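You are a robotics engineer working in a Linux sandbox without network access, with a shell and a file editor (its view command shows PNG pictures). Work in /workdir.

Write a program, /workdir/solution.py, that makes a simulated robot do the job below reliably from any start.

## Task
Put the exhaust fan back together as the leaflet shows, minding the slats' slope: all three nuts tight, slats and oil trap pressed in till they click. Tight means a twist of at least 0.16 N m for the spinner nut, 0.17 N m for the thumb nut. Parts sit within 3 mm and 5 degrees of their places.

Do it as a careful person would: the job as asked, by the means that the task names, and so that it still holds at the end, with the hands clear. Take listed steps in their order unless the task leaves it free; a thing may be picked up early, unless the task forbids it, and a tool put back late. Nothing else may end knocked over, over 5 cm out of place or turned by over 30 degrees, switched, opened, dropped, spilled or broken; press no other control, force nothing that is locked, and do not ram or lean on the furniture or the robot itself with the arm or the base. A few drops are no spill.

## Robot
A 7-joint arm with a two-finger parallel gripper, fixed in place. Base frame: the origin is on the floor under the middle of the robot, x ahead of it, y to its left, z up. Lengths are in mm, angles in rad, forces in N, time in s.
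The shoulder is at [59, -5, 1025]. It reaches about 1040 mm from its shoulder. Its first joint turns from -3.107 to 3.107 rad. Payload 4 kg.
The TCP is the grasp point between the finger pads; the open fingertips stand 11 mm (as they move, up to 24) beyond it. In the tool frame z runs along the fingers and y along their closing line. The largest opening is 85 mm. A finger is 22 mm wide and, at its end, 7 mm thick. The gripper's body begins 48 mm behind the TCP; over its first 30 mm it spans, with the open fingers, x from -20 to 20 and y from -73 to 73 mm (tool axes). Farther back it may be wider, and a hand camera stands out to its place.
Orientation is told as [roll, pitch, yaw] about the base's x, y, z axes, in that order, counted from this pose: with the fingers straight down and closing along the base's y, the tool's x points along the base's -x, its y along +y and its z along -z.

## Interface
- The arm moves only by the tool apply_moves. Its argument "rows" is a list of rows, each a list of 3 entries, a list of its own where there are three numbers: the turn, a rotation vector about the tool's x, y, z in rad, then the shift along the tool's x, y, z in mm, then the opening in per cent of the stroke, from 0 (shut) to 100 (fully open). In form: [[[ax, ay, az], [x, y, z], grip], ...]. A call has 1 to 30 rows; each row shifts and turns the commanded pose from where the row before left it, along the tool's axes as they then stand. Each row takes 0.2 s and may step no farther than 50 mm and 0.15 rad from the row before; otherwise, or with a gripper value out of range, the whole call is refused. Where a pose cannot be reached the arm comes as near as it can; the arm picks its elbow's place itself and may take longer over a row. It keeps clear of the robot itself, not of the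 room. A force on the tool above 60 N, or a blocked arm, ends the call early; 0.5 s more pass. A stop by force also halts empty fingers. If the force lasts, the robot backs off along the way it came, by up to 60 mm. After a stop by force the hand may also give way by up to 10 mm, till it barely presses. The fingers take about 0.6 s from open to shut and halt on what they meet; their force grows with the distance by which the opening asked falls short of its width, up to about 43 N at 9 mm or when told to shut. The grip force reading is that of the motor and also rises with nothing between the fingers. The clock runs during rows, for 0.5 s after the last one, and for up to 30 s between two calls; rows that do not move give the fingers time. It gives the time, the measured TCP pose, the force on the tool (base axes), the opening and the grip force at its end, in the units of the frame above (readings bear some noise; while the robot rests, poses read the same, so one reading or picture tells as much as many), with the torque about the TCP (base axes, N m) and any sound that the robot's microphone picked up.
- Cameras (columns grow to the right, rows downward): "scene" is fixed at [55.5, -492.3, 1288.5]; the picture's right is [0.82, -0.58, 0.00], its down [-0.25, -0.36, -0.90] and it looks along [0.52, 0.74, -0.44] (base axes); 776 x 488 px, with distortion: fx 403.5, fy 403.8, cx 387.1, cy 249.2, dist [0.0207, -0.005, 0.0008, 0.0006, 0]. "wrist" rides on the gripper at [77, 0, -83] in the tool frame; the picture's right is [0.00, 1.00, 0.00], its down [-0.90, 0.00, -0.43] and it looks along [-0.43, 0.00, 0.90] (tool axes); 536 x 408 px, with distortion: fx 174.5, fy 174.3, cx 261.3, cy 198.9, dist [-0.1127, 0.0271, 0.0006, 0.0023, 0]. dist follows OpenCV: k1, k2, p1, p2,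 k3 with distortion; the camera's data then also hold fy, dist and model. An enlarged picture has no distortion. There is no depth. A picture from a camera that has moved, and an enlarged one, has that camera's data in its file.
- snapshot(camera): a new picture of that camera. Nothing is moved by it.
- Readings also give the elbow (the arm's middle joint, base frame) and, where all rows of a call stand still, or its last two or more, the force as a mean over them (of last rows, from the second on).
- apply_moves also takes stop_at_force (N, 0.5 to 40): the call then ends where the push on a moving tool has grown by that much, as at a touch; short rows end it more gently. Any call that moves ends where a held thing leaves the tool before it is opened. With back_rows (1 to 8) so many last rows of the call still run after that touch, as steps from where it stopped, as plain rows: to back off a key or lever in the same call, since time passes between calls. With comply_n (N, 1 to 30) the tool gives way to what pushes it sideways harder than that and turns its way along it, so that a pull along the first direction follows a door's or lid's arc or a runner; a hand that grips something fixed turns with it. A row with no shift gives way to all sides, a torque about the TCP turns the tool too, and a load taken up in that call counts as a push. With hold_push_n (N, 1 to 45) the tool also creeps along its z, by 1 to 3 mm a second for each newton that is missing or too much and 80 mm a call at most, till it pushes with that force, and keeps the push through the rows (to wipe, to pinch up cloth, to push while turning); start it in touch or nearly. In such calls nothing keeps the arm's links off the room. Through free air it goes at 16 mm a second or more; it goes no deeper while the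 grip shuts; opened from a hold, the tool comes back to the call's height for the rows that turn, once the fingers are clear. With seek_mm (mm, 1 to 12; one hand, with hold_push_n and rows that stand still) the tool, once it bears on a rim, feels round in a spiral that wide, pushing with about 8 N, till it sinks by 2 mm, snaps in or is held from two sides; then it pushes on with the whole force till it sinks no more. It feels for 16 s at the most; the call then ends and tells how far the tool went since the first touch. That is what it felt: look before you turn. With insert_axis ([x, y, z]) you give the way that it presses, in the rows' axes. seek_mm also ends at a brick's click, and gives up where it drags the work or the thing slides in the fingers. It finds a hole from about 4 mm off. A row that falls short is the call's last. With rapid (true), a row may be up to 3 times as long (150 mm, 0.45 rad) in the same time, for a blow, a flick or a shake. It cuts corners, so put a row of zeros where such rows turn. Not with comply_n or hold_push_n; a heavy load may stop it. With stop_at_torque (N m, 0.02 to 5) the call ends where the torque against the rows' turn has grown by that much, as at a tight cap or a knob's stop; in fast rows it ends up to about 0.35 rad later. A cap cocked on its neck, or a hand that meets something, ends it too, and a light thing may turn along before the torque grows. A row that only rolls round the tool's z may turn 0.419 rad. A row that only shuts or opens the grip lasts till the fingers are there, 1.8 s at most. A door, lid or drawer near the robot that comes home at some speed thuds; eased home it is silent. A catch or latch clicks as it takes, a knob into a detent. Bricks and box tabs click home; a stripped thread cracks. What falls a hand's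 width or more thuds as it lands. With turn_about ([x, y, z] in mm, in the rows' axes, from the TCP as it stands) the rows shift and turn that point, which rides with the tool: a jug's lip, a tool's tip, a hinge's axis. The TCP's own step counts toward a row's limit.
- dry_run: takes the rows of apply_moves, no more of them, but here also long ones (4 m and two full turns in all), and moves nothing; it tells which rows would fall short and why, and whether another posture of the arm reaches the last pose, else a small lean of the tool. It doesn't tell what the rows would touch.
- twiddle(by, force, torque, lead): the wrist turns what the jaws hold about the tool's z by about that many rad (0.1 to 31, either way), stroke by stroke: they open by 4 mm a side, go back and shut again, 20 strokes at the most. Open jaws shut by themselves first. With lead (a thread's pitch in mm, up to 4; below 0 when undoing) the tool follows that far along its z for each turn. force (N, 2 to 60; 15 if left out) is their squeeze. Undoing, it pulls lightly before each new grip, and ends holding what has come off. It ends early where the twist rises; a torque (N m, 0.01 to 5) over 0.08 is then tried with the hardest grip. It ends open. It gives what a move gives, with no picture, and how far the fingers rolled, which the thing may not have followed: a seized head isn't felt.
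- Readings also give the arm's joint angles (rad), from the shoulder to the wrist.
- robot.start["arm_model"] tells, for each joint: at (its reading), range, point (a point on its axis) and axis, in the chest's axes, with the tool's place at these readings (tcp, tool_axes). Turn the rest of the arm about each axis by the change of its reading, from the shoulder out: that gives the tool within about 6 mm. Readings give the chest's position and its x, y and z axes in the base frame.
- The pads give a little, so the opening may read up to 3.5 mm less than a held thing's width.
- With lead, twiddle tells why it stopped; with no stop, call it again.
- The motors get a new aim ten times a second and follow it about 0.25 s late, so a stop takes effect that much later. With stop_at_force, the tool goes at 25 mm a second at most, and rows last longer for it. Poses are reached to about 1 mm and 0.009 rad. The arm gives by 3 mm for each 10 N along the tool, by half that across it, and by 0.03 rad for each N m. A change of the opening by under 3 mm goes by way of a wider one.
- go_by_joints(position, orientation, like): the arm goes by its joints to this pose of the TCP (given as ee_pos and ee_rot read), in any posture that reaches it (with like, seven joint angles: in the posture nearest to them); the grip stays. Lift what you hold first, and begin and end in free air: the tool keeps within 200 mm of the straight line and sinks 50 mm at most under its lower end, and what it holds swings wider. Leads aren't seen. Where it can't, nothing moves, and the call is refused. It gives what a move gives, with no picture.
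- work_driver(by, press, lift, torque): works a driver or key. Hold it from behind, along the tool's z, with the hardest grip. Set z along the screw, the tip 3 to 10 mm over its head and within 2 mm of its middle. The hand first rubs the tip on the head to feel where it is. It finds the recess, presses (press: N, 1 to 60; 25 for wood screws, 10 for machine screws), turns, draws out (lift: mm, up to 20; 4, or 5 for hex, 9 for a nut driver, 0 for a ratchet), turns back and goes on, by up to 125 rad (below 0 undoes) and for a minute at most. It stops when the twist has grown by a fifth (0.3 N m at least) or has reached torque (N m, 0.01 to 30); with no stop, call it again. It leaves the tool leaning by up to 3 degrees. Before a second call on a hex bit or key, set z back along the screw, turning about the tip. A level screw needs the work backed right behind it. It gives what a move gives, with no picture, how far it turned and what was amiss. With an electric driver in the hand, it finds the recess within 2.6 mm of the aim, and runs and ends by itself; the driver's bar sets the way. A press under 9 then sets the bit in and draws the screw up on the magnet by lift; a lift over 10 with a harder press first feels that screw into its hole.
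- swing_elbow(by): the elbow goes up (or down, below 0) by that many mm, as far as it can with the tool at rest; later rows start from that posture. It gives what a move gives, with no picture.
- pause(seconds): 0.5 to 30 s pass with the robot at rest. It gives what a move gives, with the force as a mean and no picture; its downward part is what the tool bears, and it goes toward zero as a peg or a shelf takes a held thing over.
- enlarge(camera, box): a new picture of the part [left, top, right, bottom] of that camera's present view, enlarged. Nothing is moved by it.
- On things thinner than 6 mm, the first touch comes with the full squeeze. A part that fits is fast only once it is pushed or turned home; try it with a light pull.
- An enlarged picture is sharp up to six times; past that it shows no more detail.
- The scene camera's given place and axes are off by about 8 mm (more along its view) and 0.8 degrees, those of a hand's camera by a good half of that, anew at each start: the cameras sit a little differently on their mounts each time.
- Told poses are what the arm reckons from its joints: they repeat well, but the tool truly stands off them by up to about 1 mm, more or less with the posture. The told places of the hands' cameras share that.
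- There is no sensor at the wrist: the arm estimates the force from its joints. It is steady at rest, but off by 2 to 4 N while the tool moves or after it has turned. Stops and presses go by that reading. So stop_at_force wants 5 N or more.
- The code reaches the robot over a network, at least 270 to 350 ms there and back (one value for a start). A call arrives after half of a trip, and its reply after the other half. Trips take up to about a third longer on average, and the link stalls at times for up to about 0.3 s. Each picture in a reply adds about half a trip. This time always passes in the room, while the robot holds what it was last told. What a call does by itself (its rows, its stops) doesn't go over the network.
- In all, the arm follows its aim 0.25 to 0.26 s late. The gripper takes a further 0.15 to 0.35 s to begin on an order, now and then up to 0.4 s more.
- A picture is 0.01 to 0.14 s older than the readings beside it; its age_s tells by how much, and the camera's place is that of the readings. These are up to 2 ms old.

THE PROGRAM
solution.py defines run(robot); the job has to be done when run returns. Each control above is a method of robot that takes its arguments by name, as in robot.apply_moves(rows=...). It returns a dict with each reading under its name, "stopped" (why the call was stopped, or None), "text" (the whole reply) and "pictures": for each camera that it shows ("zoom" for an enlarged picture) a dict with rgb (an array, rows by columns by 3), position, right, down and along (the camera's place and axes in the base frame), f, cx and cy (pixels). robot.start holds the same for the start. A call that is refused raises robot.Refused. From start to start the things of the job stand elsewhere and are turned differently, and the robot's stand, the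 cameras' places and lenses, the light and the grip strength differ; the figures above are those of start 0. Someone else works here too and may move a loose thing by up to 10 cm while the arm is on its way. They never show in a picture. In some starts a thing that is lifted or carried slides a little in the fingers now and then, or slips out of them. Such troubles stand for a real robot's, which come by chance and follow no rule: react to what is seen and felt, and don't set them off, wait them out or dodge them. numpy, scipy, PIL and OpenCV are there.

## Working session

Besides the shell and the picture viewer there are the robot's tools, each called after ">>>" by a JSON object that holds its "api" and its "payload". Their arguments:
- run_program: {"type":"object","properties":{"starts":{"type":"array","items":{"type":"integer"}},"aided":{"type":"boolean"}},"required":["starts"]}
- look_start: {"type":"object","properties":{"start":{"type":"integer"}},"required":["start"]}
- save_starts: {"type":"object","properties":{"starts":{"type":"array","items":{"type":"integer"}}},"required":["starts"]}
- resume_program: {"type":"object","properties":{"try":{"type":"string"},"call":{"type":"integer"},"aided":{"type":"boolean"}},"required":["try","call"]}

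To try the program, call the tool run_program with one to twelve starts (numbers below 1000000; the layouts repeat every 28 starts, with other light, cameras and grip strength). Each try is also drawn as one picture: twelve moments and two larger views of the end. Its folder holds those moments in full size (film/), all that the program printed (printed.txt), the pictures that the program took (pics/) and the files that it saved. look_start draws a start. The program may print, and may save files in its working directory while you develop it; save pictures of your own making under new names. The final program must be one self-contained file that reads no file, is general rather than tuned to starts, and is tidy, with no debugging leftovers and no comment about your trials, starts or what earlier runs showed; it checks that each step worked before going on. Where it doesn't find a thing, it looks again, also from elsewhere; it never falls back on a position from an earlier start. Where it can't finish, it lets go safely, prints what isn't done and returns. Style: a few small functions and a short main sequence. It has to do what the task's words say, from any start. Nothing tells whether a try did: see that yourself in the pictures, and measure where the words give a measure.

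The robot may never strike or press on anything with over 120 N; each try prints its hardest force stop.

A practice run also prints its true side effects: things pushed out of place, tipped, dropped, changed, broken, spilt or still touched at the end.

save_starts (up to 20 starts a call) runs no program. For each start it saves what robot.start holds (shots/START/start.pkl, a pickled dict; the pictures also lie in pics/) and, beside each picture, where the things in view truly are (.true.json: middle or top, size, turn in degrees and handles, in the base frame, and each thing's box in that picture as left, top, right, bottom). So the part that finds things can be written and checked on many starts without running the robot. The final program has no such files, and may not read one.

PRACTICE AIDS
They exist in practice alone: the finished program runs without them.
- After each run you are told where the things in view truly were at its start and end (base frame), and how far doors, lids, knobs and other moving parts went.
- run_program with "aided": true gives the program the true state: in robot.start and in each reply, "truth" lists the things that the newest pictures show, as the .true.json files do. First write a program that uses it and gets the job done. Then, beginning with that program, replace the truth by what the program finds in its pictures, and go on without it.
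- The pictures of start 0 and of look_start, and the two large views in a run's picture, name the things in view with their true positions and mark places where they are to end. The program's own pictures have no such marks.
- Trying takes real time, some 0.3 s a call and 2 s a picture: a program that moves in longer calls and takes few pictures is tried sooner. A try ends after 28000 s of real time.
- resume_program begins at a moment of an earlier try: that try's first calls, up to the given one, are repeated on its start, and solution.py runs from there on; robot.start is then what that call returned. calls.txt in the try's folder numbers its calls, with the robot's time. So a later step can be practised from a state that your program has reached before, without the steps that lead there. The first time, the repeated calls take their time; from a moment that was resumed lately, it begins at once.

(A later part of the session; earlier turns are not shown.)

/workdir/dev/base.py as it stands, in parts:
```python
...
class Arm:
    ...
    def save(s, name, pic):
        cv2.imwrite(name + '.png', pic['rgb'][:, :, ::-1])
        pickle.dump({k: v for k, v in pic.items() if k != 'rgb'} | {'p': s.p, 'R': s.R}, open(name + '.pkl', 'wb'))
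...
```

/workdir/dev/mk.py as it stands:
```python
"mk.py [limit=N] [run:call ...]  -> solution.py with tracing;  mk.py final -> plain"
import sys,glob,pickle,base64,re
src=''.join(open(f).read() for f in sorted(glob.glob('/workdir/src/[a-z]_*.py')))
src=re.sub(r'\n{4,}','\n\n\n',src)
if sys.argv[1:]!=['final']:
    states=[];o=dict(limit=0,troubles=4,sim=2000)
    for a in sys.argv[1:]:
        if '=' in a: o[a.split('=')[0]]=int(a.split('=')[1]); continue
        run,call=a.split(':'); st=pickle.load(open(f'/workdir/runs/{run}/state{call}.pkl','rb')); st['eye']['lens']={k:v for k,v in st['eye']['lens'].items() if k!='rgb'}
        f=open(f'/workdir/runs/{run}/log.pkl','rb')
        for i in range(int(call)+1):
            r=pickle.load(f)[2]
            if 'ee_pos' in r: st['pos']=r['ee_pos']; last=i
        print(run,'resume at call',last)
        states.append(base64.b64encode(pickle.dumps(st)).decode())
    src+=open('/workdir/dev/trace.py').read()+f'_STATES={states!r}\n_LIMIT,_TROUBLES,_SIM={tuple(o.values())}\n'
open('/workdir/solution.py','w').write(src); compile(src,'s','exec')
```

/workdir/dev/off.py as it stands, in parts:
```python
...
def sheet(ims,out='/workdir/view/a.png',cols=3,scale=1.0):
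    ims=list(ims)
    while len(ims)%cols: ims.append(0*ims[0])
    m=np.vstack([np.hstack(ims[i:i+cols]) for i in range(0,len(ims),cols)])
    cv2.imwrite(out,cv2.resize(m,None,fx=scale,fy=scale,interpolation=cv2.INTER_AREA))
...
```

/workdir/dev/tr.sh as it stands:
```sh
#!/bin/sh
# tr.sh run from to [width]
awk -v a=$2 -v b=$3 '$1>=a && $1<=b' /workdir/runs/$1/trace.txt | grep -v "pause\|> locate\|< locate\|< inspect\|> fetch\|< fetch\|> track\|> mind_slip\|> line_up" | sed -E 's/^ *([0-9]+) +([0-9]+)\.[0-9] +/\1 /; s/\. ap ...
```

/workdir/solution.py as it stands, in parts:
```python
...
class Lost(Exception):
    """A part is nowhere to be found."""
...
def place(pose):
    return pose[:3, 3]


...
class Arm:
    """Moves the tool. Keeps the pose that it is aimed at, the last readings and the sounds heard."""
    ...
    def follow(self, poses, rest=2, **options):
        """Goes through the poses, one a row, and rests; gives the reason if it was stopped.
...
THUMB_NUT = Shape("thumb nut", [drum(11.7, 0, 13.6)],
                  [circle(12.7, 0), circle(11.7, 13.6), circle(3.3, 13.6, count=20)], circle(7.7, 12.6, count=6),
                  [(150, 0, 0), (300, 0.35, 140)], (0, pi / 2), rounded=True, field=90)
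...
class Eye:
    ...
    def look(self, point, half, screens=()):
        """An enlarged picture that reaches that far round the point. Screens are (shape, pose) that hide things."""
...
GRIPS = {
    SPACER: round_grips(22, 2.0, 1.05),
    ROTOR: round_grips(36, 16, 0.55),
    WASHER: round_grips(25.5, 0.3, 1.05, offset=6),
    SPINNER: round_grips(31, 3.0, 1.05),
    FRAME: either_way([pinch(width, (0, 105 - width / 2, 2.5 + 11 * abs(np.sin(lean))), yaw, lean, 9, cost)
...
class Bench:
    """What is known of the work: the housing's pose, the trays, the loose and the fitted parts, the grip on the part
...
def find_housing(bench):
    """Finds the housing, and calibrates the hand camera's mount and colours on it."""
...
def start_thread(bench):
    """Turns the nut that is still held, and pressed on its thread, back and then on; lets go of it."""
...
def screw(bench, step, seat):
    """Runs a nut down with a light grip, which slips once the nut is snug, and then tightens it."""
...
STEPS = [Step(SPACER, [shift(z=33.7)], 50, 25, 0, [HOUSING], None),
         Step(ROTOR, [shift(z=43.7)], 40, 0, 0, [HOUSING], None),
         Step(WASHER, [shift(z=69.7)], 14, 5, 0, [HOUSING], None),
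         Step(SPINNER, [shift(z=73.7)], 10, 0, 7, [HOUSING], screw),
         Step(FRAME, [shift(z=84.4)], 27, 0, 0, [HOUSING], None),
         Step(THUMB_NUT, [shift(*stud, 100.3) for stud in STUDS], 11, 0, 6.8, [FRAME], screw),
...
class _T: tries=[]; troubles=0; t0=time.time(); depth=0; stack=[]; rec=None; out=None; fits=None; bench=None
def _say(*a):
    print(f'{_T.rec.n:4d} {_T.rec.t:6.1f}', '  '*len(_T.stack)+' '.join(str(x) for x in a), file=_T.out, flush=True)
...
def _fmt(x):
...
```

>>> {"api": "run_program", "payload": {"starts": [222], "aided": true}}

```text
start 222: the program ran to its end; ended at 1082 s after 414 calls; force stops 0; side effects: none; picture: runs/031_start222/film.png
truly, at the start (base frame, mm): fan housing middle [633.0, 158.0, 795.0], turned -87.0 degrees; shaft spacer middle [413.0, 504.0, 745.0], turned 119.0 degrees; fan rotor middle [702.0, -71.0, 757.0], turned -90.0 degrees; fibre washer middle [533.0, 646.0, 742.0], turned -34.0 degrees; louvre frame middle [640.0, 440.0, 752.0], turned -90.0 degrees; spinner nut middle [754.0, -276.0, 750.0], turned -16.0 degrees; thumb nut middle [450.0, 270.0, 747.0], turned 149.0 degrees; thumb nut middle [470.0, 446.0, 751.0], turned -125.0 degrees; louvre slat middle [428.0, -118.0, 760.0], turned -80.0 degrees; louvre slat middle [490.0, -110.0, 762.0], turned -90.0 degrees; louvre slat middle [527.0, -110.0, 762.0], turned -90.0 degrees; louvre slat middle [564.0, -110.0, 762.0], turned -90.0 degrees; louvre slat middle [601.0, -110.0, 762.0], turned -90.0 degrees; oil trap middle [610.0, -273.0, 762.0], turned 73.0 degrees; rotor tray middle [605.0, -110.0, 745.0], turned -90.0 degrees
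truly, at the end (base frame, mm): fan housing middle [633.0, 158.0, 795.0], turned -88.0 degrees; fan rotor middle [650.0, 159.0, 797.0], turned -70.0 degrees; louvre frame middle [648.0, 159.0, 833.0], turned -88.0 degrees; spinner nut middle [648.0, 158.0, 825.0], turned 63.0 degrees; thumb nut middle [745.0, 71.0, 848.0], turned 84.0 degrees; thumb nut middle [738.0, 253.0, 848.0], turned -176.0 degrees; louvre slat middle [428.0, -118.0, 760.0], turned -80.0 degrees; louvre slat middle [490.0, -110.0, 762.0], turned -90.0 degrees; louvre slat middle [527.0, -110.0, 762.0], turned -90.0 degrees; louvre slat middle [564.0, -110.0, 762.0], turned -90.0 degrees; louvre slat middle [601.0, -110.0, 762.0], turned -90.0 degrees; oil trap middle [610.0, -273.0, 762.0], turned 73.0 degrees; rotor tray middle [605.0, -110.0, 745.0], turned -90.0 degrees; fan leaflet middle [969.0, -107.0, 873.0], turned -90.0 degrees
Stopped: dev limit. Not fitted: slat, slat, slat, slat, slat, oil trap.
sim 1082 real 1841 cpu 52 calls 414
```

```bash
cd /workdir; ls runs/030_start222/pics | grep png | sed 's/_.*//' | sort -n | tr '\n' ' '; echo; awk '$2>575 && $2<720' runs/030_start222/calls.txt | awk '{printf "%s:%.1f%s ", $1, $2-p, ($4=="enlarge"?"E":""); p=$2}'; echo; echo; grep -n "install thumb" runs/031_start222/trace.txt
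```

```text
000 000 005 008 010 013 015 018 020 023 025 028 030 033 035 038 040 043 045 048 050 053 055 058 060 063 068 076 079 081 083 085 088 090 092 095 099 103 104 112 114 117 119 121 123 126 130 134 135 145 147 149 151 154 156 158 164 167 168 178 180 182 185 187 189 191 196 199 200 257 259 261 263 266 268 270 274 277 278 288 290 292 294 296 298 301 305 308 309 612 614 616 618 620 622 625 629 634 635 933 935 937 939 941 943 945 949 954 955 1251 1253 1255 1257 1259 1261 1263 1267 1272 1273 1566 1568 1570 1572 1574 1576 1578 1582 1587 1588 1881 1883 1885 1887 1889 1891 1893 1895 1897 1901 1904 1905 1914 1915 1924 1925 1939 1941 1943 1945 
247:577.7 248:1.8 249:2.2 250:2.0 251:0.4E 252:2.3 253:0.3E 254:1.8 255:0.3E 256:2.8 257:0.3E 258:3.9 259:0.3E 260:2.8 261:0.5E 262:5.7 263:0.3E 264:2.8 265:2.4 266:2.0 267:0.4E 268:2.4 269:5.1 270:0.3E 271:0.6E 272:2.0 273:2.8 274:5.1 275:3.6 276:5.7 277:1.8 278:1.4 279:3.4 280:3.4 281:1.8 282:6.0 283:1.8 284:6.0 285:2.0 286:6.1 287:1.8 288:6.0 289:2.0 290:6.3 291:1.8 292:6.2 293:1.8 294:6.0 295:1.8 296:6.0 297:2.2 
```

```bash
cd /workdir; cat src/d_parts.py; cat src/f_plan.py
```

```text
def edges_of(*solids):
    return [solid.edges for solid in solids]


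def ring(name, radius, height, hole, colour, rolls):
    body = drum(radius, 0, height)
    return Shape(name, [body], [body.edges, circle(hole, height, count=20)],
                 circle((radius + hole) / 2, height - 1, count=6), colour, rolls, rounded=True)


FLANGE, STUD_TIP, POCKET_Y = 84.0, 111.0, -119.4
STUDS = [(-91, 94), (91, 94)]
SLOTS = [64, 32, 0, -32, -64]
BLADE = shift(z=18.2) @ turn(x=0.75)
SLAT_SOLIDS = [block(5.8, 9.4, 10.3, 35, gap=2), block(80, 12.9, -1.1, 1.1, gap=8).at(BLADE),
               *[block(*size, x=x, gap=2.5) for x in (-85, 85) for size in ((4.8, 9.4, 8, 26.6), (4.1, 7.3, 0, 8))]]
WALLS = [block(*size, 0, FLANGE, y=78 + size[1], gap=8).at(turn(z=yaw + k * pi / 2))
         for k in range(4) for yaw, size in ((0, (105, 13.5)), (pi / 4, (32, 19)))]
TRAP_SOLIDS = [block(24.8, 10.7, 0, 35), block(27.7, 13.3, 35, 43.5)]

HOUSING = Shape("housing", [*WALLS, block(31, 14.5, 50, FLANGE, y=POCKET_Y),
                            *[drum(3, FLANGE, STUD_TIP, *stud) for stud in STUDS]],
                [circle(77.8, FLANGE, count=90), rectangle(104.7, 104.7, FLANGE, gap=8),
                 rectangle(25.3, 11.3, FLANGE, y=POCKET_Y)],
                circle(92, FLANGE, count=12), [(-60, 0, 70), (300, 0.4, 300)])
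POCKET = Shape("pocket", HOUSING.solids[8:9],
               [rectangle(*size, FLANGE, y=POCKET_Y, gap=2) for size in ((25.3, 11.3), (30.8, 14.4))],
               circle(13, FLANGE, y=POCKET_Y), HOUSING.colour)
SPACER = ring("spacer", 10.8, 9.8, 4.3, [(33, 0.08, 60), (75, 1, 300)], (0, pi / 2))
ROTOR = Shape("rotor", [drum(18, 0, 26), drum(73, 4, 22)], [circle(17.8, 25.7), circle(4.1, 26, count=24)],
              circle(11, 25, count=8), [(200, 0.35, 50), (228, 1, 300)], rounded=True, sure=0.5)
WASHER = ring("washer", 12.8, 4, 4.3, [(-15, 0.3, 50), (13, 1, 300)], (0, 0.45, 0.85))
SPINNER = Shape("spinner nut", [drum(16.3, 0, 10.6), drum(11, 10.6, 18), drum(5, 18, 21)],
                [circle(16.3, 0), circle(16.3, 10.6)], circle(8, 15, count=6),
                [(150, 0, 110), (300, 0.17, 300)], (0, pi / 2), rounded=True, field=90)
FRAME = Shape("frame", [block(*bar, 0, 15.6, x, y, gap=6) for bar, x, y in
                        (((13.5, 105), -91.5, 0), ((13.5, 105), 91.5, 0), ((78, 11), 0, -94), ((78, 11), 0, 94))],
              [rectangle(104.9, 104.9, 15.6, gap=12), rectangle(77.9, 82.8, 15.6, gap=12),
               *[circle(3.3, 15.6, *stud, count=24) for stud in STUDS],
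               *[rectangle(4.2, 8.3, 15.6, x, y, gap=4) for x in (-85, 85) for y in SLOTS]],
              rectangle(97, 94, 15, gap=60), [(-60, 0, 35), (26, 0.5, 190)], sure=0.65)
THUMB_NUT = Shape("thumb nut", [drum(11.7, 0, 13.6)],
                  [circle(12.7, 0), circle(11.7, 13.6), circle(3.3, 13.6, count=20)], circle(7.7, 12.6, count=6),
                  [(150, 0, 0), (300, 0.35, 140)], (0, pi / 2), rounded=True, field=90)
NUTS = (SPINNER, THUMB_NUT)
SLAT = Shape("slat", SLAT_SOLIDS, edges_of(*SLAT_SOLIDS), line((-100, 0, 18), (100, 0, 18), gap=22),
             [(-60, 0, 50), (300, 0.1, 300)], (0, pi / 2, -pi / 2), sure=0.55)
TRAP = Shape("oil trap", TRAP_SOLIDS, edges_of(*TRAP_SOLIDS), rectangle(18, 4, 30, gap=12),
             [(20, 0.6, 40), (35, 1, 300)], (0, 1.5, -1.5, pi))


def tray(half_x, half_y):
    """A tray; only its rim is taken for solid."""
    rim = [block(*size, 0, RIM, *(side * np.array(middle)), gap=4) for side in (-1, 1) for size, middle in
           (((1.5, half_y - 1), (half_x - 2.5, 0)), ((half_x - 1, 1.5), (0, half_y - 2.5)))]
    return Shape("tray", rim, [rectangle(half_x, half_y, RIM, gap=8)],
                 circle(0, FLOOR, half_x - 10, half_y - 10, count=1), [(-60, 0, 30), (300, 0.3, 300)])


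FLOOR, RIM = 3.8, 11.0
TRAYS = [tray(130, 170), tray(130, 180)]



# ---------------------------------------------------------------- choosing a grip

Grip = namedtuple("Grip", "tool width spare cost")
UPPER_HAND = [block(33, 16, -125, -74, x=70, gap=6), block(12, 18, -120, -81, x=-46, gap=6),
              block(64, 48, -260, -140, x=18, gap=12)]
YAWS = np.arange(24) * pi / 12


def pinch(width, tip, yaw, lean=0.0, spare=12.0, cost=0.0):
    """A grip in the part's frame, turned by yaw: the fingertips are at tip, and the tool leans about its closing
    line. The fingers come in wider by spare."""
    tool = turn(z=yaw) @ shift(*tip) @ turn(y=-lean) @ DOWN @ shift(z=-fingertip(width))
    return Grip(tool, width, spare, cost + 2 * abs(lean))


def either_way(grips):
    return grips + [grip._replace(tool=grip.tool @ turn(z=pi), cost=grip.cost + 0.1) for grip in grips]


def round_grips(width, low, most_lean, offset=5.0):
    """Grips from all sides, with the lowest corner of a fingertip that high over the part's foot."""
    return [pinch(width, (offset * min(1, 4 * lean), 0, low + 11 * np.sin(lean)), yaw, lean)
            for lean in np.arange(0, most_lean, 0.1) for yaw in YAWS]


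def slat_grips():
    """Along the middle block or across it, with the fingers clear of the blade; or on the blade itself."""
    grips = [pinch(19.5, (0, 0, 27), 0, lean, spare=7, cost=0.6) for lean in (0, -0.15, 0.15, -0.3, 0.3)]
    for lean in np.arange(-1.95, 2, 0.15):
        y = -3 + 18 * min(lean, 0)
        on_blade = y, 0, 21.3 + 0.93 * y + abs(10.2 * np.cos(lean) - 11 * np.sin(lean))
        over_its_edge = apply(shift(9.4, 0, 29.3) @ turn(y=-lean), [-11, 0, -14])
        tip = on_blade if lean > -0.8 else over_its_edge
        grips.append(pinch(12, tip, pi / 2, lean)._replace(cost=min(3 * abs(lean - 0.3), 2.7)))
    grips += [Grip(BLADE @ turn(x=-pi / 2) @ pinch(2.2, (x, 0, 2), 0).tool, 2.2, 6, 3) for x in (-20, 20)]
    return either_way(grips)


GRIPS = {
    SPACER: round_grips(22, 2.0, 1.05),
    ROTOR: round_grips(36, 16, 0.55),
    WASHER: round_grips(25.5, 0.3, 1.05, offset=6),
    SPINNER: round_grips(31, 3.0, 1.05),
    FRAME: either_way([pinch(width, (0, 105 - width / 2, 2.5 + 11 * abs(np.sin(lean))), yaw, lean, 9, cost)
                       for width, yaw, cost in ((27, pi / 2, 0), (27, -pi / 2, 0), (22, 0, 0), (22, pi, 0.3))
                       for lean in np.arange(-0.4, 0.45, 0.1)]),
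    THUMB_NUT: round_grips(24.5, 3.0, 1.05),
    SLAT: slat_grips(),
    TRAP: either_way([pinch(width, (5 * np.sin(lean), 0, 39.5 - 5 * np.cos(lean)), yaw + flip, lean, spare, cost)
                      for width, yaw, spare, cost in ((56, pi / 2, 14, 1), (27, 0, 10, 0))
                      for flip in (0, pi) for lean in np.arange(0, 1.95 if cost else 0.95, 0.1)]),
}


def clearance(tool, opening, obstacles, table):
    """The least distance from the hand to the obstacles, each (shape, pose), and from its body to the table."""
    hand = gripper(round(opening)) + UPPER_HAND
    outline = np.concatenate([solid.edges[:, 0] for solid in hand])
    gaps = [apply(tool, outline[outline[:, 2] < -10])[:, 2].min() - table - 8]
    for shape, pose in obstacles:
        between = inv(pose) @ tool
        points, hull = apply(between, outline), apply(inv(between), shape.hull)
        points, hull = points[norm(points - shape.middle, axis=1) < shape.radius + 40], hull[norm(hull, axis=1) < 200]
        if len(points) and len(hull):
            gaps += [solid.distance(points).min() for solid in shape.solids]
            gaps += [solid.distance(hull).min() for solid in hand]
    return min(gaps)


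def free_grips(shape, pose, obstacles, table, tried):
    """The grips that the arm can take on the part as it lies, the best first. Those like a tool pose that has been
    tried come late."""
    rated = []
    for grip in GRIPS[shape]:
        tool, wide = pose @ grip.tool, (grip.width + grip.spare) / 2 + 7.5
        corners = apply(tool, [(x, y, fingertip(grip.width)) for x in (-11, 11) for y in (-wide, wide)])
        if not (tool[2, 2] < -0.5 and corners[:, 2].min() > apply(pose, shape.hull)[:, 2].min() - 0.5
                and reachable(tool) and reachable(raised(tool, 25))):
            continue
        cost = (grip.cost + 0.1 * abs(spin(tool)) + 3 * (1 + tool[2, 2]) + 8 * shape.rounded * abs(tool[2, 1])
                + sum(2 * np.exp(-norm(difference(tool, other) / [15, 15, 15, 0.8, 0.8, 0.8]) ** 2) for other in tried))
        for spare, extra in ((grip.spare, 0), (5, 2)):
            gap = clearance(tool, grip.width + spare, obstacles, table)
            if gap > 1:
                rated.append((cost + extra + 2 / min(gap, 8), grip._replace(spare=spare)))
                break
    return [grip for _, grip in sorted(rated, key=lambda pair: pair[0])]
```

```bash
cd /workdir; cat > dev/sheet.py <<'E'
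import sys
from PIL import Image, ImageDraw
run=sys.argv[1]; ns=sys.argv[2:]; W=420; cols=4 if len(ns)>6 else min(3,len(ns)); W=1600//cols if len(ns)>6 else 530
ims=[Image.open(f'/workdir/runs/{run}/pics/{int(n):03d}_zoom.png').convert('RGB') for n in ns]
H=max(int(W*i.height/i.width) for i in ims)
S=Image.new('RGB',(W*cols,H*((len(ims)+cols-1)//cols)))
for k,(n,i) in enumerate(zip(ns,ims)):
    i=i.resize((W,int(W*i.height/i.width))); ImageDraw.Draw(i).text((4,4),n,fill=(255,255,0)); S.paste(i,(W*(k%cols),H*(k//cols)))
S.save('/workdir/view/sheet.png'); print(S.size)
E
python3 dev/sheet.py 030_start222 296 298 301 305 308 309 616 618 620 622 625 629
```

```text
(1600, 912)
```

View /workdir/view/sheet.png

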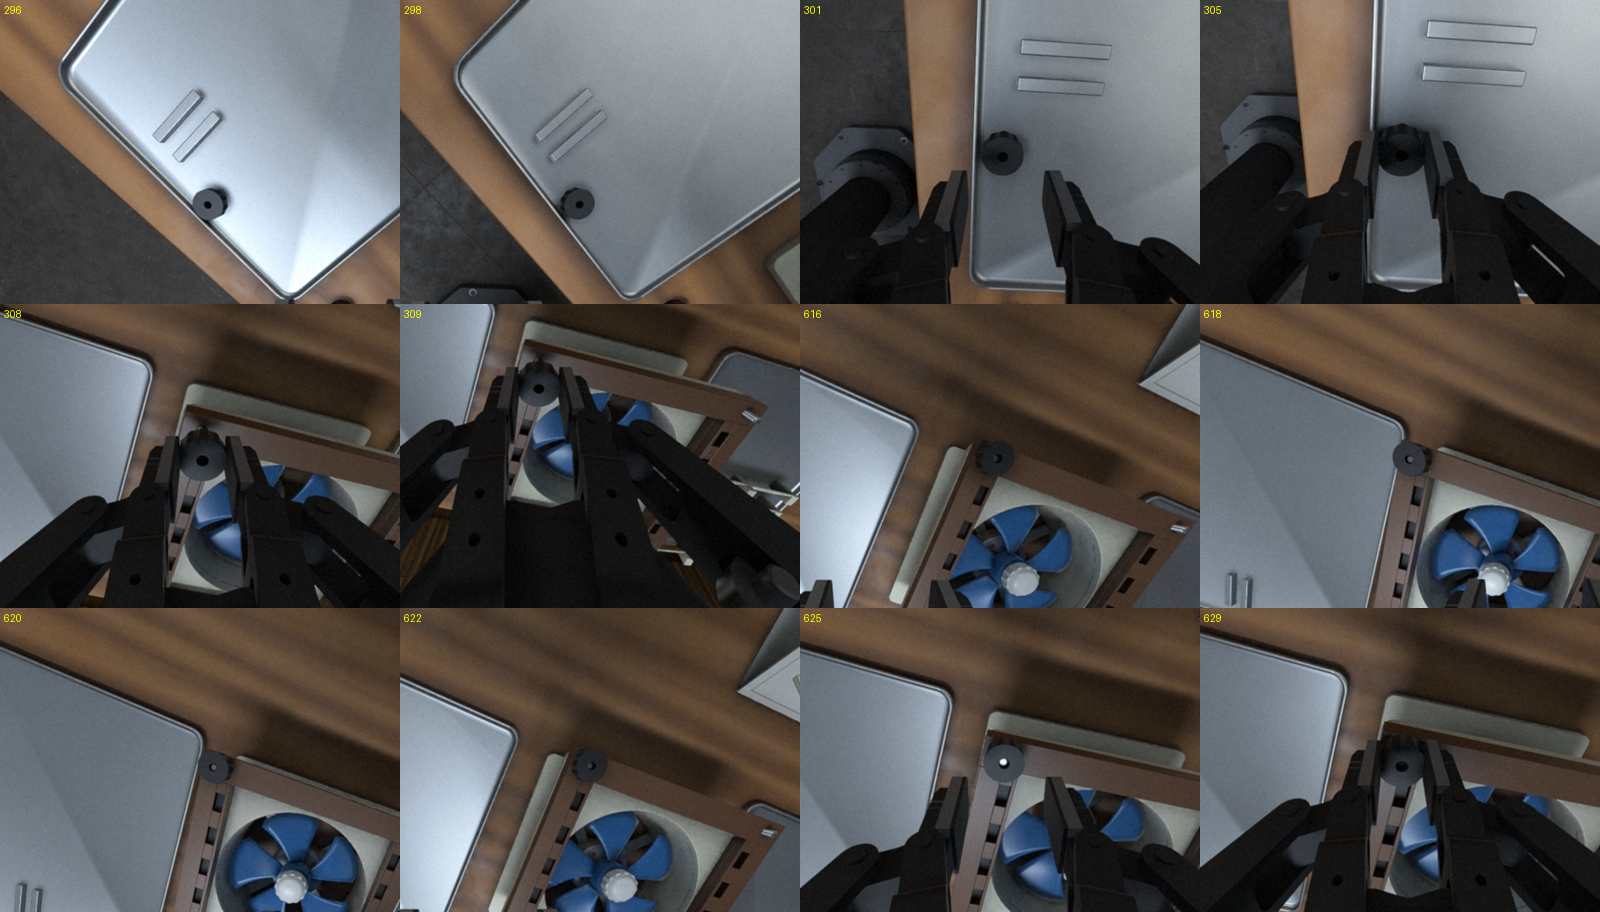

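```bash
cd /workdir; grep -n "> install" runs/031_start222/trace.txt; a=$(grep "> install" runs/031_start222/trace.txt | sed -n 6p | awk '{print $1}'); sh dev/tr.sh 031_start222 $a $((a+34)) 200
```

```text
13:  16   37.5 > install  spacer
103:  73  180.6 > install  rotor
164: 101  233.2 > install  washer
225: 129  288.2 > install  spinner nut
333: 201  485.6 > install  frame
395: 230  537.5 > install  thumb nut
540: 339  870.9 > install  thumb nut
230 ~ frame [v228 v230] 0.84 [-0.09 0.19 -0.38] [ 0.11 -0.01 -0.02] 10
230 < height_over -0.38 
230 truth [([633.0 158.0 795.0] -88.0 0) ([648.0 159.0 833.0] -88.0 0)]
230 > install thumb nut
230 > inspect thumb nut <469.96 447.14 742.83 y0.0 l0.0>
231 . 13 [501.7 332.7 930.6] F [-0.07 0.85 -0.31] Tz 0.01 op 35.6 
233 . 9 [356.0 464.8 933.5] F [-0.11 1.57 1.07] Tz -0.07 op 35.6 
234 < identify [[0.82 <470.61 446.19 744.62 y2.2 l0.0>]] 
234 truth [([450.0 270.0 747.0] 149.0 0) ([470.0 446.0 751.0] -125.0 0)]
234 < route 0 [Grip(w24 lean0.10) <-91.00 94.00 100.30 y0.0 l0.0>] spare 12.0 cpu0
234 > pick thumb nut <470.61 446.19 744.62 y2.2 l0.0> Grip(w24 lean0.10)
235 . 12 [467.5 443.6 811.5] F [-0.98 0.89 1.11] Tz -0.17 op 36.4 
236 ~ thumb nut [v236] 0.80 [-0.12 -0.31 0.2 ] [-0. 0. -0.01]
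236 ~ thumb nut [v232 v234 v236] 0.79 [-0.18 -0.31 0. ] [-0. -0. 0.]
237 . 9 {_force: 20} [469.1 444.3 784.6] F [-0.05 0.37 0.51] Tz 0.04 op 36.4 
238 . 8 {_force: 15} [469.9 444.9 774.5] F [0.3 -0.72 1.41] Tz 0.03 op 36.4 
239 . 3 [469.3 446.3 775.2] F [-1.05 0.17 3.3] Tz -0.05 op 24.8 
240 ~ thumb nut [v240] 0.63 [ 0.26 -1.17 0. ] [-0. -0. 0.]
241 . 7 [468.6 446.3 805.7] F [-0.9 0.33 0.37] Tz 0.0 op 24.8 
241 > insert thumb nut <-91.00 94.00 100.30 y0.0 l0.0>
242 . 21 [738.0 252.5 896.9] F [0.56 -0.92 -0.12] Tz 0.14 op 24.8 
243 ~ thumb nut [v243] 0.72 [-0.18 -0. 0. ] [ 0. -0. 0.]
243 ~ thumb nut [v243] 0.22 [-0. -0.15 -2.34] [-0. 0. -0.]
243 ~ thumb nut [v243] 0.72 [-0. -0. 2.99] [ 0. -0. 0.]
243 ~ thumb nut [v243] 0.74 [-0. -0.01 0.03] [ 0. -0. 0.]
243 ~ thumb nut [v243] 0.74 [-0. -0.02 -2.94] [0. 0. 0.]
243 ~ thumb nut [v243] 0.74 [-0. -0.02 -5.92] [0. 0. 0.]
243 ~ thumb nut [v243] 0.74 [-0. -0.01 0.03] [ 0. -0. 0.]
243 ~ thumb nut [v243] 0.74 [-0. -0.01 0.03] [ 0. -0. 0.]
243 ~ thumb nut [v243] 0.30 [-2.66 -0.15 0.49] [-0. 0. -0.]
243 ~ thumb nut [v243] 0.73 [-0.18 0.02 3.29] [ 0. -0. 0.]
243 ~ thumb nut [v243] 0.73 [-0.37 0.03 0.6 ] [ 0. -0. 0.]
243 ~ thumb nut [v243] 0.72 [-0.54 0.04 -2.14] [-0. -0. 0.]
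243 ~ thumb nut [v243] 0.72 [-0.77 0.07 -4.77] [-0. 0. 0.]
243 ~ thumb nut [v243] 0.73 [-0.37 0.03 0.6 ] [ 0. -0. 0.]
243 ~ thumb nut [v243] 0.73 [-0.37 0.03 0.6 ] [ 0. -0. 0.]
244 ~ frame [v244] 0.76 [-0.22 0.34 -0.01] [ 0. 0. -0.01]
245 . 5 [737.9 253.0 885.7] F [0.41 -0.55 -1.94] Tz 0.11 op 24.8 
246 . 3 [737.0 252.9 886.2] F [0.38 -0.35 -1.04] Tz 0.01 op 24.8 
247 . 3 [737.9 252.8 884.6] F [-0.25 -0.48 -1.86] Tz 0.08 op 24.8 
247 < line_up <737.47 252.92 871.67 y17.3 l5.9> 
247 truth [([633.0 158.0 795.0] -88.0 0) ([450.0 270.0 747.0] 149.0 0) ([738.0 253.0 873.0] -154.0 0)]
248 . 10 {_force: 10} [737.8 252.6 878.1] F [-0.77 0.27 5.18] Tz 0.05 op 24.8 
248 > start_thread 
249 . 13 [737.8 252.8 876.7] F [2.6 -1.9 4.1] Tz -0.04 op 24.8 
250 . 24 [737.4 253.3 876.3] F [2.3 -1.9 4.5] Tz 0.04 op 24.8 
250 > release 0
251 . 3 [737.3 253.7 875.6] F [1.64 -1.01 2.56] Tz -0.02 op 36.7 
252 . 3 [737.3 253.7 875.7] F [2.16 -0.43 1.47] Tz 0.0 op 36.7 
253 . 13 [733.9 252.5 871.0] F [1.82 -0.44 0.33] Tz 0.08 op 36.7 
254 . 3 [733.9 251.4 869.7] F [0.38 -0.58 0.63] Tz 0.02 op 36.7 
255 . 13 [737.5 249.0 871.0] F [0.8 -0.1 3.2] Tz 0.1 op 36.7 
256 . 3 [738.0 248.8 871.2] F [2.06 0.87 2.76] Tz 0.08 op 24.5 
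257 . 25 [734.9 256.5 870.6] F [3.7 0.1 1.8] Tz 0.0 op 24.1 
258 . 3 [735.0 256.6 870.7] F [-0.46 -0.94 1.28] Tz -0.01 op 36.7 
259 . 25 [737.0 248.8 870.9] F [0.3 1.4 2.3] Tz 0.05 op 36.7 
260 . 3 [737.7 248.5 870.7] F [2.02 1.49 1.7] Tz 0.03 op 24.1 
261 . 25 [735.0 256.6 870.2] F [4.5 2.7 1.6] Tz 0.17 op 23.0 
262 . 3 [735.1 256.6 870.3] F [0.92 0.0 1.11] Tz 0.21 op 36.7 
263 . 25 [737.2 248.4 870.7] F [0.9 1.5 2.2] Tz 0.17 op 36.7 
264 . 3 [737.7 248.4 870.5] F [2.2 1.52 2.41] Tz 0.11 op 23.0 
```

```bash
cd /workdir; for r in "1420 1480" "2230 2290" "3045 3110" "3860 3925" "4690 4860"; do set -- $r; awk -v a=$1 -v b=$2 '{if($2>a && $2<b) printf "%s:%.1f%s ", $1, $2-p, ($4=="enlarge"?"E":""); p=$2}' runs/030_start222/calls.txt; echo; echo; done; for s in 212 213 214 215 216 217 218 219 220 221 223; do echo $s $(tail -1 runs/030_start$s/calls.txt); done
```

```text
570:4.0 571:0.4E 572:2.8 573:2.4 574:1.8 575:0.3E 576:1.6 577:5.4 578:2.1 579:2.0 580:0.3E 581:0.6E 582:2.1 583:1.4 584:1.4 585:2.8 586:1.8 587:3.6 588:5.6 589:1.9 590:1.4 591:3.2 592:3.6 593:2.0 594:6.0 

882:5.4 883:0.4E 884:2.8 885:2.4 886:1.8 887:0.4E 888:1.6 889:5.4 890:2.0 891:4.2 892:0.3E 893:0.6E 894:2.0 895:1.4 896:1.4 897:2.8 898:2.0 899:4.0 900:6.4 901:1.9 902:1.4 903:3.7 904:3.5 905:2.0 

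1194:4.5 1195:0.5E 1196:2.8 1197:2.4 1198:2.0 1199:0.3E 1200:1.6 1201:5.4 1202:2.1 1203:3.2 1204:0.3E 1205:0.6E 1206:2.0 1207:2.8 1208:1.8 1209:3.7 1210:5.8 1211:1.8 1212:1.4 1213:3.5 1214:3.6 1215:2.5 1216:5.8 1217:1.8 

1502:2.8 1503:0.4E 1504:4.2 1505:0.3E 1506:2.8 1507:2.4 1508:2.1 1509:0.3E 1510:1.6 1511:5.4 1512:2.0 1513:3.2 1514:0.4E 1515:0.6E 1516:2.0 1517:1.4 1518:1.4 1519:2.8 1520:1.8 1521:3.6 1522:5.4 1523:1.9 1524:1.4 1525:3.2 1526:3.6 1527:2.0 1528:6.1 

1822:2.8 1823:2.4 1824:2.1 1825:0.3E 1826:2.2 1827:4.8 1828:0.3E 1829:0.6E 1830:2.0 1831:1.4 1832:2.4 1833:17.4 1834:1.5 1835:2.1 1836:2.3 1837:0.3E 1838:0.6E 1839:1.8 1840:1.4 1841:1.4 1842:2.4 1843:17.4 1844:1.4 1845:2.2 1846:2.2 1847:0.3E 1848:0.6E 1849:1.8 1850:1.4 1851:1.4 1852:2.5 1853:17.4 1854:1.4 1855:2.2 1856:5.2 1857:1.4 1858:2.8 1859:1.6 1860:2.0 1861:3.8 1862:0.3E 1863:2.4 1864:0.3E 1865:2.5 1866:0.3E 1867:2.8 1868:0.3E 1869:2.7 1870:1.9 1871:3.4 1872:1.6 1873:6.0 1874:1.8 1875:5.8 1876:1.8 1877:6.0 1878:1.8 1879:6.2 1880:1.6 

212 753 1907.3 s apply_moves
213 610 1410.4 s apply_moves
214 608 1500.0 s apply_moves
215 758 1868.8 s apply_moves
216 743 1813.5 s apply_moves
217 592 1399.2 s apply_moves
218 609 1424.3 s apply_moves
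219 615 1420.1 s apply_moves
220 584 1339.3 s apply_moves
221 671 1687.4 s apply_moves
223 681 1657.8 s apply_moves
```

```bash
cd /workdir; grep -ho "heard: [^']*" runs/*/trace.txt | sed -E 's/[0-9.]+/N/g' | sort | uniq -c | sort -rn | head -20; grep -il "crack" runs/*/*.txt | head; grep -l "doesn't get tight" runs/*/printed.txt
```

```text
    216 heard: snap
      2 heard: thud
runs/016_start8/printed.txt
runs/017_start15/printed.txt
runs/017_start9/printed.txt
runs/025_start25/printed.txt
runs/030_start222/printed.txt
```

```bash
cd /workdir; awk '{if($2>620 && $2<1420) printf "%s:%.1f%s ", $1, $2-p, ($4=="enlarge"?"E":""); p=$2}' runs/030_start222/calls.txt; echo; sh dev/tr.sh 031_start222 290 339 200 | grep -v "~"
```

```text
269:5.1 270:0.3E 271:0.6E 272:2.0 273:2.8 274:5.1 275:3.6 276:5.7 277:1.8 278:1.4 279:3.4 280:3.4 281:1.8 282:6.0 283:1.8 284:6.0 285:2.0 286:6.1 287:1.8 288:6.0 289:2.0 290:6.3 291:1.8 292:6.2 293:1.8 294:6.0 295:1.8 296:6.0 297:2.2 298:6.0 299:2.1 300:6.0 301:1.8 302:6.0 303:1.8 304:6.2 305:1.8 306:6.0 307:1.8 308:6.1 309:1.7 310:6.1 311:1.8 312:6.0 313:1.6 314:6.1 315:1.9 316:6.0 317:1.8 318:6.0 319:1.8 320:6.0 321:1.6 322:6.0 323:1.8 324:6.1 325:1.8 326:6.0 327:1.8 328:6.0 329:1.8 330:6.0 331:1.8 332:6.0 333:1.7 334:6.0 335:1.6 336:6.0 337:1.8 338:6.0 339:1.8 340:6.0 341:1.8 342:6.0 343:1.9 344:4.6 345:1.8 346:1.4 347:1.4 348:1.4 349:1.4 350:1.4 351:1.5 352:1.4 353:1.4 354:1.4 355:1.6 356:1.4 357:1.5 358:1.4 359:1.4 360:1.4 361:1.4 362:1.4 363:1.8 364:4.6 365:2.0 366:6.1 367:1.5 368:6.0 369:1.9 370:6.0 371:1.8 372:4.6 373:1.8 374:1.4 375:1.5 376:1.4 377:1.4 378:1.4 379:1.4 380:1.4 381:1.4 382:1.4 383:1.4 384:1.4 385:1.5 386:1.4 387:1.4 388:1.4 389:1.4 390:1.4 391:1.8 392:4.6 393:2.0 394:6.0 395:1.9 396:6.0 397:2.0 398:6.0 399:1.8 400:4.6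 401:2.0 402:1.4 403:1.4 404:1.4 405:1.5 406:1.4 407:1.4 408:1.4 409:1.4 410:1.4 411:1.5 412:1.4 413:1.4 414:1.4 415:1.4 416:1.4 417:1.5 418:1.3 419:1.9 420:4.6 421:1.8 422:6.0 423:1.8 424:6.0 425:2.0 426:6.0 427:1.8 428:4.6 429:2.0 430:1.4 431:1.5 432:1.4 433:1.4 434:1.4 435:1.4 436:1.5 437:1.4 438:1.4 439:1.4 440:1.4 441:1.4 442:1.4 443:1.4 444:1.4 445:1.4 446:1.5 447:1.6 448:4.7 449:1.8 450:6.0 451:1.8 452:6.1 453:1.8 454:6.0 455:1.8 456:6.0 457:2.0 458:6.1 459:1.8 460:6.0 461:2.0 462:6.0 463:1.8 464:4.6 465:1.9 466:1.4 467:1.4 468:1.4 469:1.4 470:1.4 471:1.5 472:1.4 473:1.4 474:1.4 475:1.4 476:1.4 477:1.4 478:1.4 479:1.5 480:1.4 481:1.4 482:1.4 483:2.0 484:4.6 485:1.8 486:6.0 487:1.9 488:6.0 489:1.8 490:6.0 491:1.8 492:6.0 493:1.9 494:6.0 495:1.8 496:6.0 497:1.8 498:6.0 499:1.8 500:4.6 501:2.0 502:1.4 503:1.4 504:1.4 505:1.5 506:1.4 507:1.4 508:1.4 509:1.4 510:1.4 511:1.5 512:1.3 513:1.5 514:1.4 515:1.4 516:1.4 517:1.4 518:1.4 519:1.8 520:4.6 521:1.8 522:6.1 523:1.8 524:6.0 525:2.0 526:6.0 527:1.8 528:6.1 529:2.0 530:6.0 531:1.6 532:6.0 533:2.0 534:5.8 535:1.8 536:4.6 537:1.9 538:1.4 539:1.4 540:1.4 541:1.4 542:1.4 543:1.4 544:1.4 545:1.4 546:1.4 547:1.4 548:1.4 549:1.4 550:1.5 551:1.3 552:1.5 553:1.4 554:1.4 555:1.8 556:1.8 557:2.2 558:3.1 559:0.3E 560:2.4 561:0.3E 562:2.5 563:0.3E 564:2.8 565:0.3E 566:1.9 567:0.3E 568:2.8 569:0.3E 
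290 . 3 [734.5 255.9 870.3] F [1.02 0.03 1.45] Tz -0.02 op 36.7 
291 . 25 [736.8 248.8 870.8] F [0.7 0.3 1.3] Tz 0.12 op 36.7 
292 . 3 [737.8 248.7 871.0] F [1.71 -0.37 1.72] Tz 0.1 op 23.0 
293 . 25 [734.8 256.9 870.6] F [2.5 2.0 1.8] Tz 0.1 op 23.0 
294 . 3 [734.8 256.8 870.6] F [1.37 -0.3 0.47] Tz 0.05 op 36.7 
295 . 25 [737.0 248.4 870.6] F [1.1 -0.4 2.4] Tz 0.11 op 36.7 
296 . 3 [737.7 248.4 871.1] F [1.36 0.4 2.73] Tz 0.06 op 23.0 
297 . 25 [734.5 256.9 870.6] F [1.7 2.0 0.8] Tz 0.06 op 23.0 
298 . 3 [734.8 255.9 870.7] F [1.5 -0.4 0.67] Tz -0.09 op 36.7 
299 . 25 [737.1 248.5 870.5] F [0.9 -0.4 1.7] Tz 0.07 op 36.7 
300 . 3 [737.8 248.3 870.4] F [1.92 -0.28 1.69] Tz 0.08 op 23.0 
301 . 25 [734.6 256.8 870.1] F [1.7 2.3 1.2] Tz 0.03 op 23.0 
302 . 3 [734.7 255.9 870.1] F [1.84 0.46 1.47] Tz -0.06 op 36.7 
303 . 25 [736.9 248.5 870.8] F [0.0 -1.4 1.9] Tz 0.17 op 36.7 
304 . 3 [737.7 248.3 871.0] F [0.76 -0.53 2.32] Tz 0.16 op 23.0 
305 . 25 [734.7 256.7 870.6] F [2.0 1.2 1.4] Tz 0.1 op 23.0 
306 . 3 [734.7 255.7 870.6] F [1.36 -0.75 0.57] Tz 0.11 op 36.7 
307 . 25 [737.3 249.2 870.4] F [0.8 -0.7 2.0] Tz 0.08 op 36.7 
308 . 3 [737.8 248.9 870.6] F [1.63 -1.06 2.41] Tz 0.0 op 23.0 
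309 . 25 [735.1 256.4 870.2] F [3.1 1.9 1.9] Tz 0.13 op 23.0 
310 . 3 [735.1 256.3 870.3] F [0.44 -0.39 1.92] Tz 0.25 op 36.7 
311 . 25 [737.4 248.8 870.0] F [0.1 -1.4 2.5] Tz 0.08 op 36.7 
312 . 3 [737.8 248.5 870.5] F [-0.24 -1.15 2.6] Tz 0.0 op 23.0 
313 . 25 [734.7 256.8 870.4] F [2.3 2.8 1.0] Tz 0.18 op 24.1 
314 . 3 [734.7 255.6 870.3] F [1.27 0.98 1.53] Tz 0.03 op 36.4 
315 . 25 [737.4 248.3 870.1] F [-0.5 0.1 1.7] Tz 0.09 op 36.4 
316 . 3 [737.7 248.3 870.4] F [0.85 0.55 2.19] Tz 0.04 op 23.8 
317 . 25 [734.7 256.6 871.0] F [1.4 1.5 2.8] Tz -0.09 op 23.0 
318 . 3 [734.9 255.6 870.3] F [1.21 -0.17 2.14] Tz -0.06 op 36.7 
319 . 18 [734.8 249.9 870.6] F [1.4 -0.3 1.1] Tz 0.31 op 36.7 
320 . 3 [735.0 249.5 871.0] F [1.52 -0.77 1.94] Tz 0.26 op 24.5 
321 . 3 [734.9 249.7 871.0] F [1.61 0.04 3.2] Tz 0.14 op 24.1 
322 . 3 [735.0 250.1 871.0] F [0.47 0.16 1.29] Tz 0.08 op 23.0 
323 . 3 [734.5 250.2 871.0] F [0.98 -1.2 1.23] Tz 0.24 op 23.0 
324 . 3 [734.4 250.4 871.0] F [2.1 0.18 1.22] Tz 0.27 op 23.0 
325 . 3 [734.0 250.6 871.0] F [0.25 0.13 1.28] Tz 0.19 op 23.0 
326 . 3 [733.9 250.9 871.0] F [0.81 -0.36 0.78] Tz 0.09 op 23.0 
327 . 3 [733.7 251.1 871.0] F [1.49 -0.53 1.83] Tz 0.28 op 23.0 
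328 . 3 [734.0 251.4 871.1] F [0.72 -1.63 0.67] Tz 0.29 op 23.8 
329 . 3 [734.0 251.7 871.0] F [0.29 -1.35 2.43] Tz 0.2 op 24.1 
329 < tighten True 
329 > release 
330 . 3 [734.1 251.8 871.2] F [0.43 -0.85 2.12] Tz 0.07 op 32.4 
331 . 7 [719.3 246.7 908.5] F [1.06 -0.04 1.49] Tz -0.13 op 32.4 
331 > height_over thumb nut <-91.00 94.00 100.30 y0.0 l0.0>
331 > find_fan thumb nut
332 . 11 [605.8 68.9 977.7] F [0.88 -1.01 2.52] Tz 0.22 op 32.4 
334 . 7 [567.4 211.2 976.8] F [1.51 -1.09 1.19] Tz 0.03 op 32.4 
336 . 7 [647.1 316.0 979.1] F [1.22 0.43 1.57] Tz -0.11 op 32.4 
338 . 9 [712.7 141.9 980.4] F [1.33 -0.45 1.97] Tz 0.1 op 32.4 
339 < height_over -0.03 
339 truth [([633.0 158.0 795.0] -88.0 0) ([450.0 270.0 747.0] 149.0 0) ([738.0 253.0 848.0] -176.0 0)]
339 > install thumb nut
339 > inspect thumb nut <450.75 270.64 742.83 y0.0 l0.0>
```

```bash
cd /workdir; cat src/e_eye.py | sed -n 1,140p; grep -n "doesn't get tight" -B3 -A3 runs/025_start25/trace.txt | cut -c1-200
```

```text
# ---------------------------------------------------------------- seeing

def camera_pose(picture):
    pose = shift(*picture["position"])
    axes = np.stack([picture["right"], picture["down"], picture["along"]], axis=1)
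    pose[:3, :3] = Rotation.from_matrix(axes).as_matrix()
    return pose


def sample(image, pixels, border=cv2.BORDER_CONSTANT):
    return cv2.remap(image, pixels.astype(np.float32), None, cv2.INTER_LINEAR, None, border)


class Eye:
    """The hand camera. Its mount is the told one until it has been calibrated. leeway widens the colours that are
    allowed for a part."""

    def __init__(self, arm):
        self.arm, self.lens = arm, arm.robot.start["pictures"]["wrist"]
        self.told = self.mount = inv(arm.pose) @ camera_pose(self.lens)
        self.white, self.leeway = np.array([1.0, 1.0, 0.92]), {}

    def vantages(self, point, height, slants, yaw=0.0):
        """Tool poses from which the camera, that high over the point, sees it at these slants (ahead, left).
        They are all leaned alike, and drawn together, as far as the arm needs it."""
        options = [(lean, share) for lean in np.arange(-0.6, 0.9, 0.05) for share in (1, 0.75, 0.5)]
        for lean, share in sorted(options, key=lambda option: abs(option[0]) - 1.2 * option[1]):
            frame = turn(z=bearing(point)) @ turn(y=-lean) @ turn(z=yaw)
            tools = []
            for ahead, left in share * np.array(slants):
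                sight = apply(frame, [np.tan(ahead), np.tan(left), -1])
                camera = point + sight * height / sight[2]
                turns = [frame @ turn(y=-ahead - pitch) @ DOWN for pitch in (0.1, -0.05, 0.25)]
                poses = [shift(*camera - apply(axes, place(self.mount))) @ axes for axes in turns]
                tools += [pose for pose in poses if reachable(pose)][:1]
            if len(tools) == len(slants):
                return tools
        return []

    def look(self, point, half, screens=()):
        """An enlarged picture that reaches that far round the point. Screens are (shape, pose) that hide things."""
        lens = self.lens
        rows, columns = lens["rgb"].shape[:2]
        spot = apply(inv(self.arm.pose @ self.mount), point)
        spot[2] = max(spot[2], 50)
        matrix = np.array([[lens["f"], 0, lens["cx"]], [0, lens.get("fy", lens["f"]), lens["cy"]], [0, 0, 1]])
        span = np.array([0, half * norm(spot) / spot[2], 0])
        top, bottom = cv2.projectPoints(np.array([spot - span, spot + span]), np.zeros(3), np.zeros(3), matrix,
                                        np.array(lens.get("dist", np.zeros(5)), float))[0][:, 0]
        size = np.array([columns, rows]) * np.clip(abs(bottom[1] - top[1]) / rows, 1 / 6, 1)
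        corner = np.clip((top + bottom - size) / 2, 0, [columns, rows] - size)
        reply = self.arm.robot.enlarge(camera="wrist", box=[int(v) for v in (*corner, *corner + size)])
        return View(self, reply["pictures"]["zoom"], self.arm.pose, self.arm.opening, screens)


class View:
    """A picture, with the pose of the tool that it was taken from."""

    def __init__(self, eye, picture, tool, opening, screens=()):
        self.eye, self.tool = eye, tool
        self.focal, self.centre = picture["f"], np.array([picture["cx"], picture["cy"]])
        self.image = cv2.GaussianBlur(picture["rgb"].astype(np.float32), (0, 0), 0.8)
        self.size = np.array(self.image.shape[1::-1])
        self.screens = gripper(round(opening)) + [solid.at(inv(self.tool) @ pose)
                                                  for shape, pose in screens for solid in shape.solids]

    @cached_property
    def grain(self):
        """For each pixel, the doubled direction of the edge there."""
        dy, dx = np.gradient(self.image, axis=(0, 1))
        tensor = np.stack([dx * dx - dy * dy, 2 * dx * dy, dx * dx + dy * dy], axis=2).sum(axis=3)
        tensor = cv2.GaussianBlur(tensor, (0, 0), 1.0)
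        return tensor[..., :2] / (tensor[..., 2:] + 20)

    @property
    def camera(self):
        return self.tool @ self.eye.mount

    def pixels(self, points):
        points = apply(inv(self.camera), points)
        return points[..., :2] / np.maximum(points[..., 2:], 1) * self.focal + self.centre

    def rays(self, pixels):
        flat = (pixels - self.centre) / self.focal
        return np.concatenate([flat, np.ones_like(flat[..., :1])], axis=-1) @ self.camera[:3, :3].T

    def shows(self, points):
        """Which points are in the picture and not behind the fingers or another screen."""
        pixels, points = self.pixels(points), apply(inv(self.tool), points)
        behind = [solid.hides(points, place(self.eye.mount), margin=0.7) for solid in self.screens]
        return np.all((pixels > 3) & (pixels < self.size - 4), axis=1) & ~np.any(behind, axis=0)

    def visible(self, shape, pose):
        edges = shape.seen_from(pose, place(self.camera))
        return edges[self.shows(edges[:, 0])]

    def colours(self, pixels):
        return sample(self.image, pixels, cv2.BORDER_REPLICATE)

    def coloured(self, shape):
        """Where the picture has the part's colour."""
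        leeway = self.eye.leeway.get(shape, 0) * np.array([4, 0.08, 20])
        least, most = shape.colour[0] - leeway, shape.colour[1] + leeway
        hsv = cv2.cvtColor((self.image / self.eye.white).astype(np.float32), cv2.COLOR_RGB2HSV)
        hsv[..., 0] = np.where(hsv[..., 1] < leeway[1], shape.colour[0][0], (hsv[..., 0] + 60) % 360 - 60)
        return cv2.inRange(np.minimum(hsv, 300), least, most) // 255

    def likeness(self, edges, offsets=np.zeros((1, 3))):
        """For each offset, how well the directions of the picture's edges match these edges, from -1 to 1."""
        if len(edges) < 8:
            return np.zeros(len(offsets))
        points = edges[:, 0] + offsets.mean(axis=0)
        u, v = (self.pixels(points + 0.1 * edges[:, 1]) - self.pixels(points)).T
        length = np.hypot(u, v)[:, None] + 1e-6
        wanted, weights = np.c_[v * v - u * u, -2 * u * v] / length ** 2, length / length.sum()
        wanted = weights * (wanted - 0.8 * (weights * wanted).sum(axis=0))
        return np.tensordot(sample(self.grain, self.pixels(edges[:, 0] + offsets[:, None])), wanted)

    def nearest_edges(self, edges, reach):
        """For each edge point, the normal of the plane through the camera and the picture's edge near it,
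        and that edge's contrast."""
        pixels = self.pixels(edges[:, 0])
        along = self.pixels(edges[:, 0] + 0.1 * edges[:, 1]) - pixels + 1e-9
        along /= norm(along, axis=1, keepdims=True)
        across = along[:, ::-1] * [-1, 1]
        reach = max(2.0, reach * self.focal / norm(edges[:, 0] - place(self.camera), axis=1).mean())
        offsets = np.arange(-int(reach) - 2, int(reach) + 3)
        probes = pixels[:, None] + offsets[:, None] * across[:, None]
        profile = np.mean([self.colours(probes + k * along[:, None]) for k in (-3, -1.5, 0, 1.5, 3)], axis=0)
        slope = norm(profile[:, 2:] - profile[:, :-2], axis=2)
        left, mid, right = slope[:, :-2], slope[:, 1:-1], slope[:, 2:]
        peaks = np.where((mid >= left) & (mid >= right), mid, 0)
        best = np.arange(len(edges)), (np.sqrt(peaks) * np.exp(-0.5 * (offsets[2:-2] / reach) ** 2)).argmax(axis=1)
        fine = (right[best] - left[best]) / np.maximum(4 * mid[best] - 2 * left[best] - 2 * right[best], 1e-3)
        found = pixels + (offsets[2:-2][best[1]] + np.clip(fine, -0.5, 0.5))[:, None] * across
        normals = np.cross(self.rays(found), self.rays(found + along))
        return normals / norm(normals, axis=1, keepdims=True), peaks[best]
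```

```bash
cd /workdir; python3 dev/mk.py 031_start222:230; cat >> solution.py <<'E'

def _tr(b,tag):
    c=place(b.fan@STEPS[5].seats[0])
    b.eye.look(c,60)
    _say('TRUTH',tag,[(t['name'],t['centre'],t['yaw'],t['tilt']) for t in _T.rec.truth if 'thumb' in t['name'] or 'frame' in t['name'] and 'tray' not in t['name']])
def _run(robot):
    b=Bench(robot); find_housing(b); _T.stack.append('probe')
    print(robot.start['text'][:900])
    step=STEPS[5]; seat=step.seats[0]; arm=b.arm; arm.width=0
    nut=b.fan@seat
    g=GRIPS[THUMB_NUT][24]
    b.held=g
    _say('pose',_fmt(arm.pose@inv(g.tool)),'seat',_fmt(nut))
    _tr(b,'before seek')
    arm.follow([], rest=5, hold_push_n=8, seek_mm=3, insert_axis=(-arm.pose[2, :3]).tolist())
    _say('pose',_fmt(arm.pose@inv(g.tool)))
    _tr(b,'after seek')
    start_thread(b); _tr(b,'after start')
    j=Arm.jaws; k=[0]
    def jaws(s,w):
        j(s,w)
        if w>30:
            _tr(b,'open')
    Arm.jaws=jaws
    t=tighten
    def tg(*a):
        k[0]+=1
        if k[0]>2: raise Lost('enough')
        return t(*a)
    globals()['tighten']=tg
    screw(b,step,seat)
E
```

```text
031_start222 resume at call 229
```

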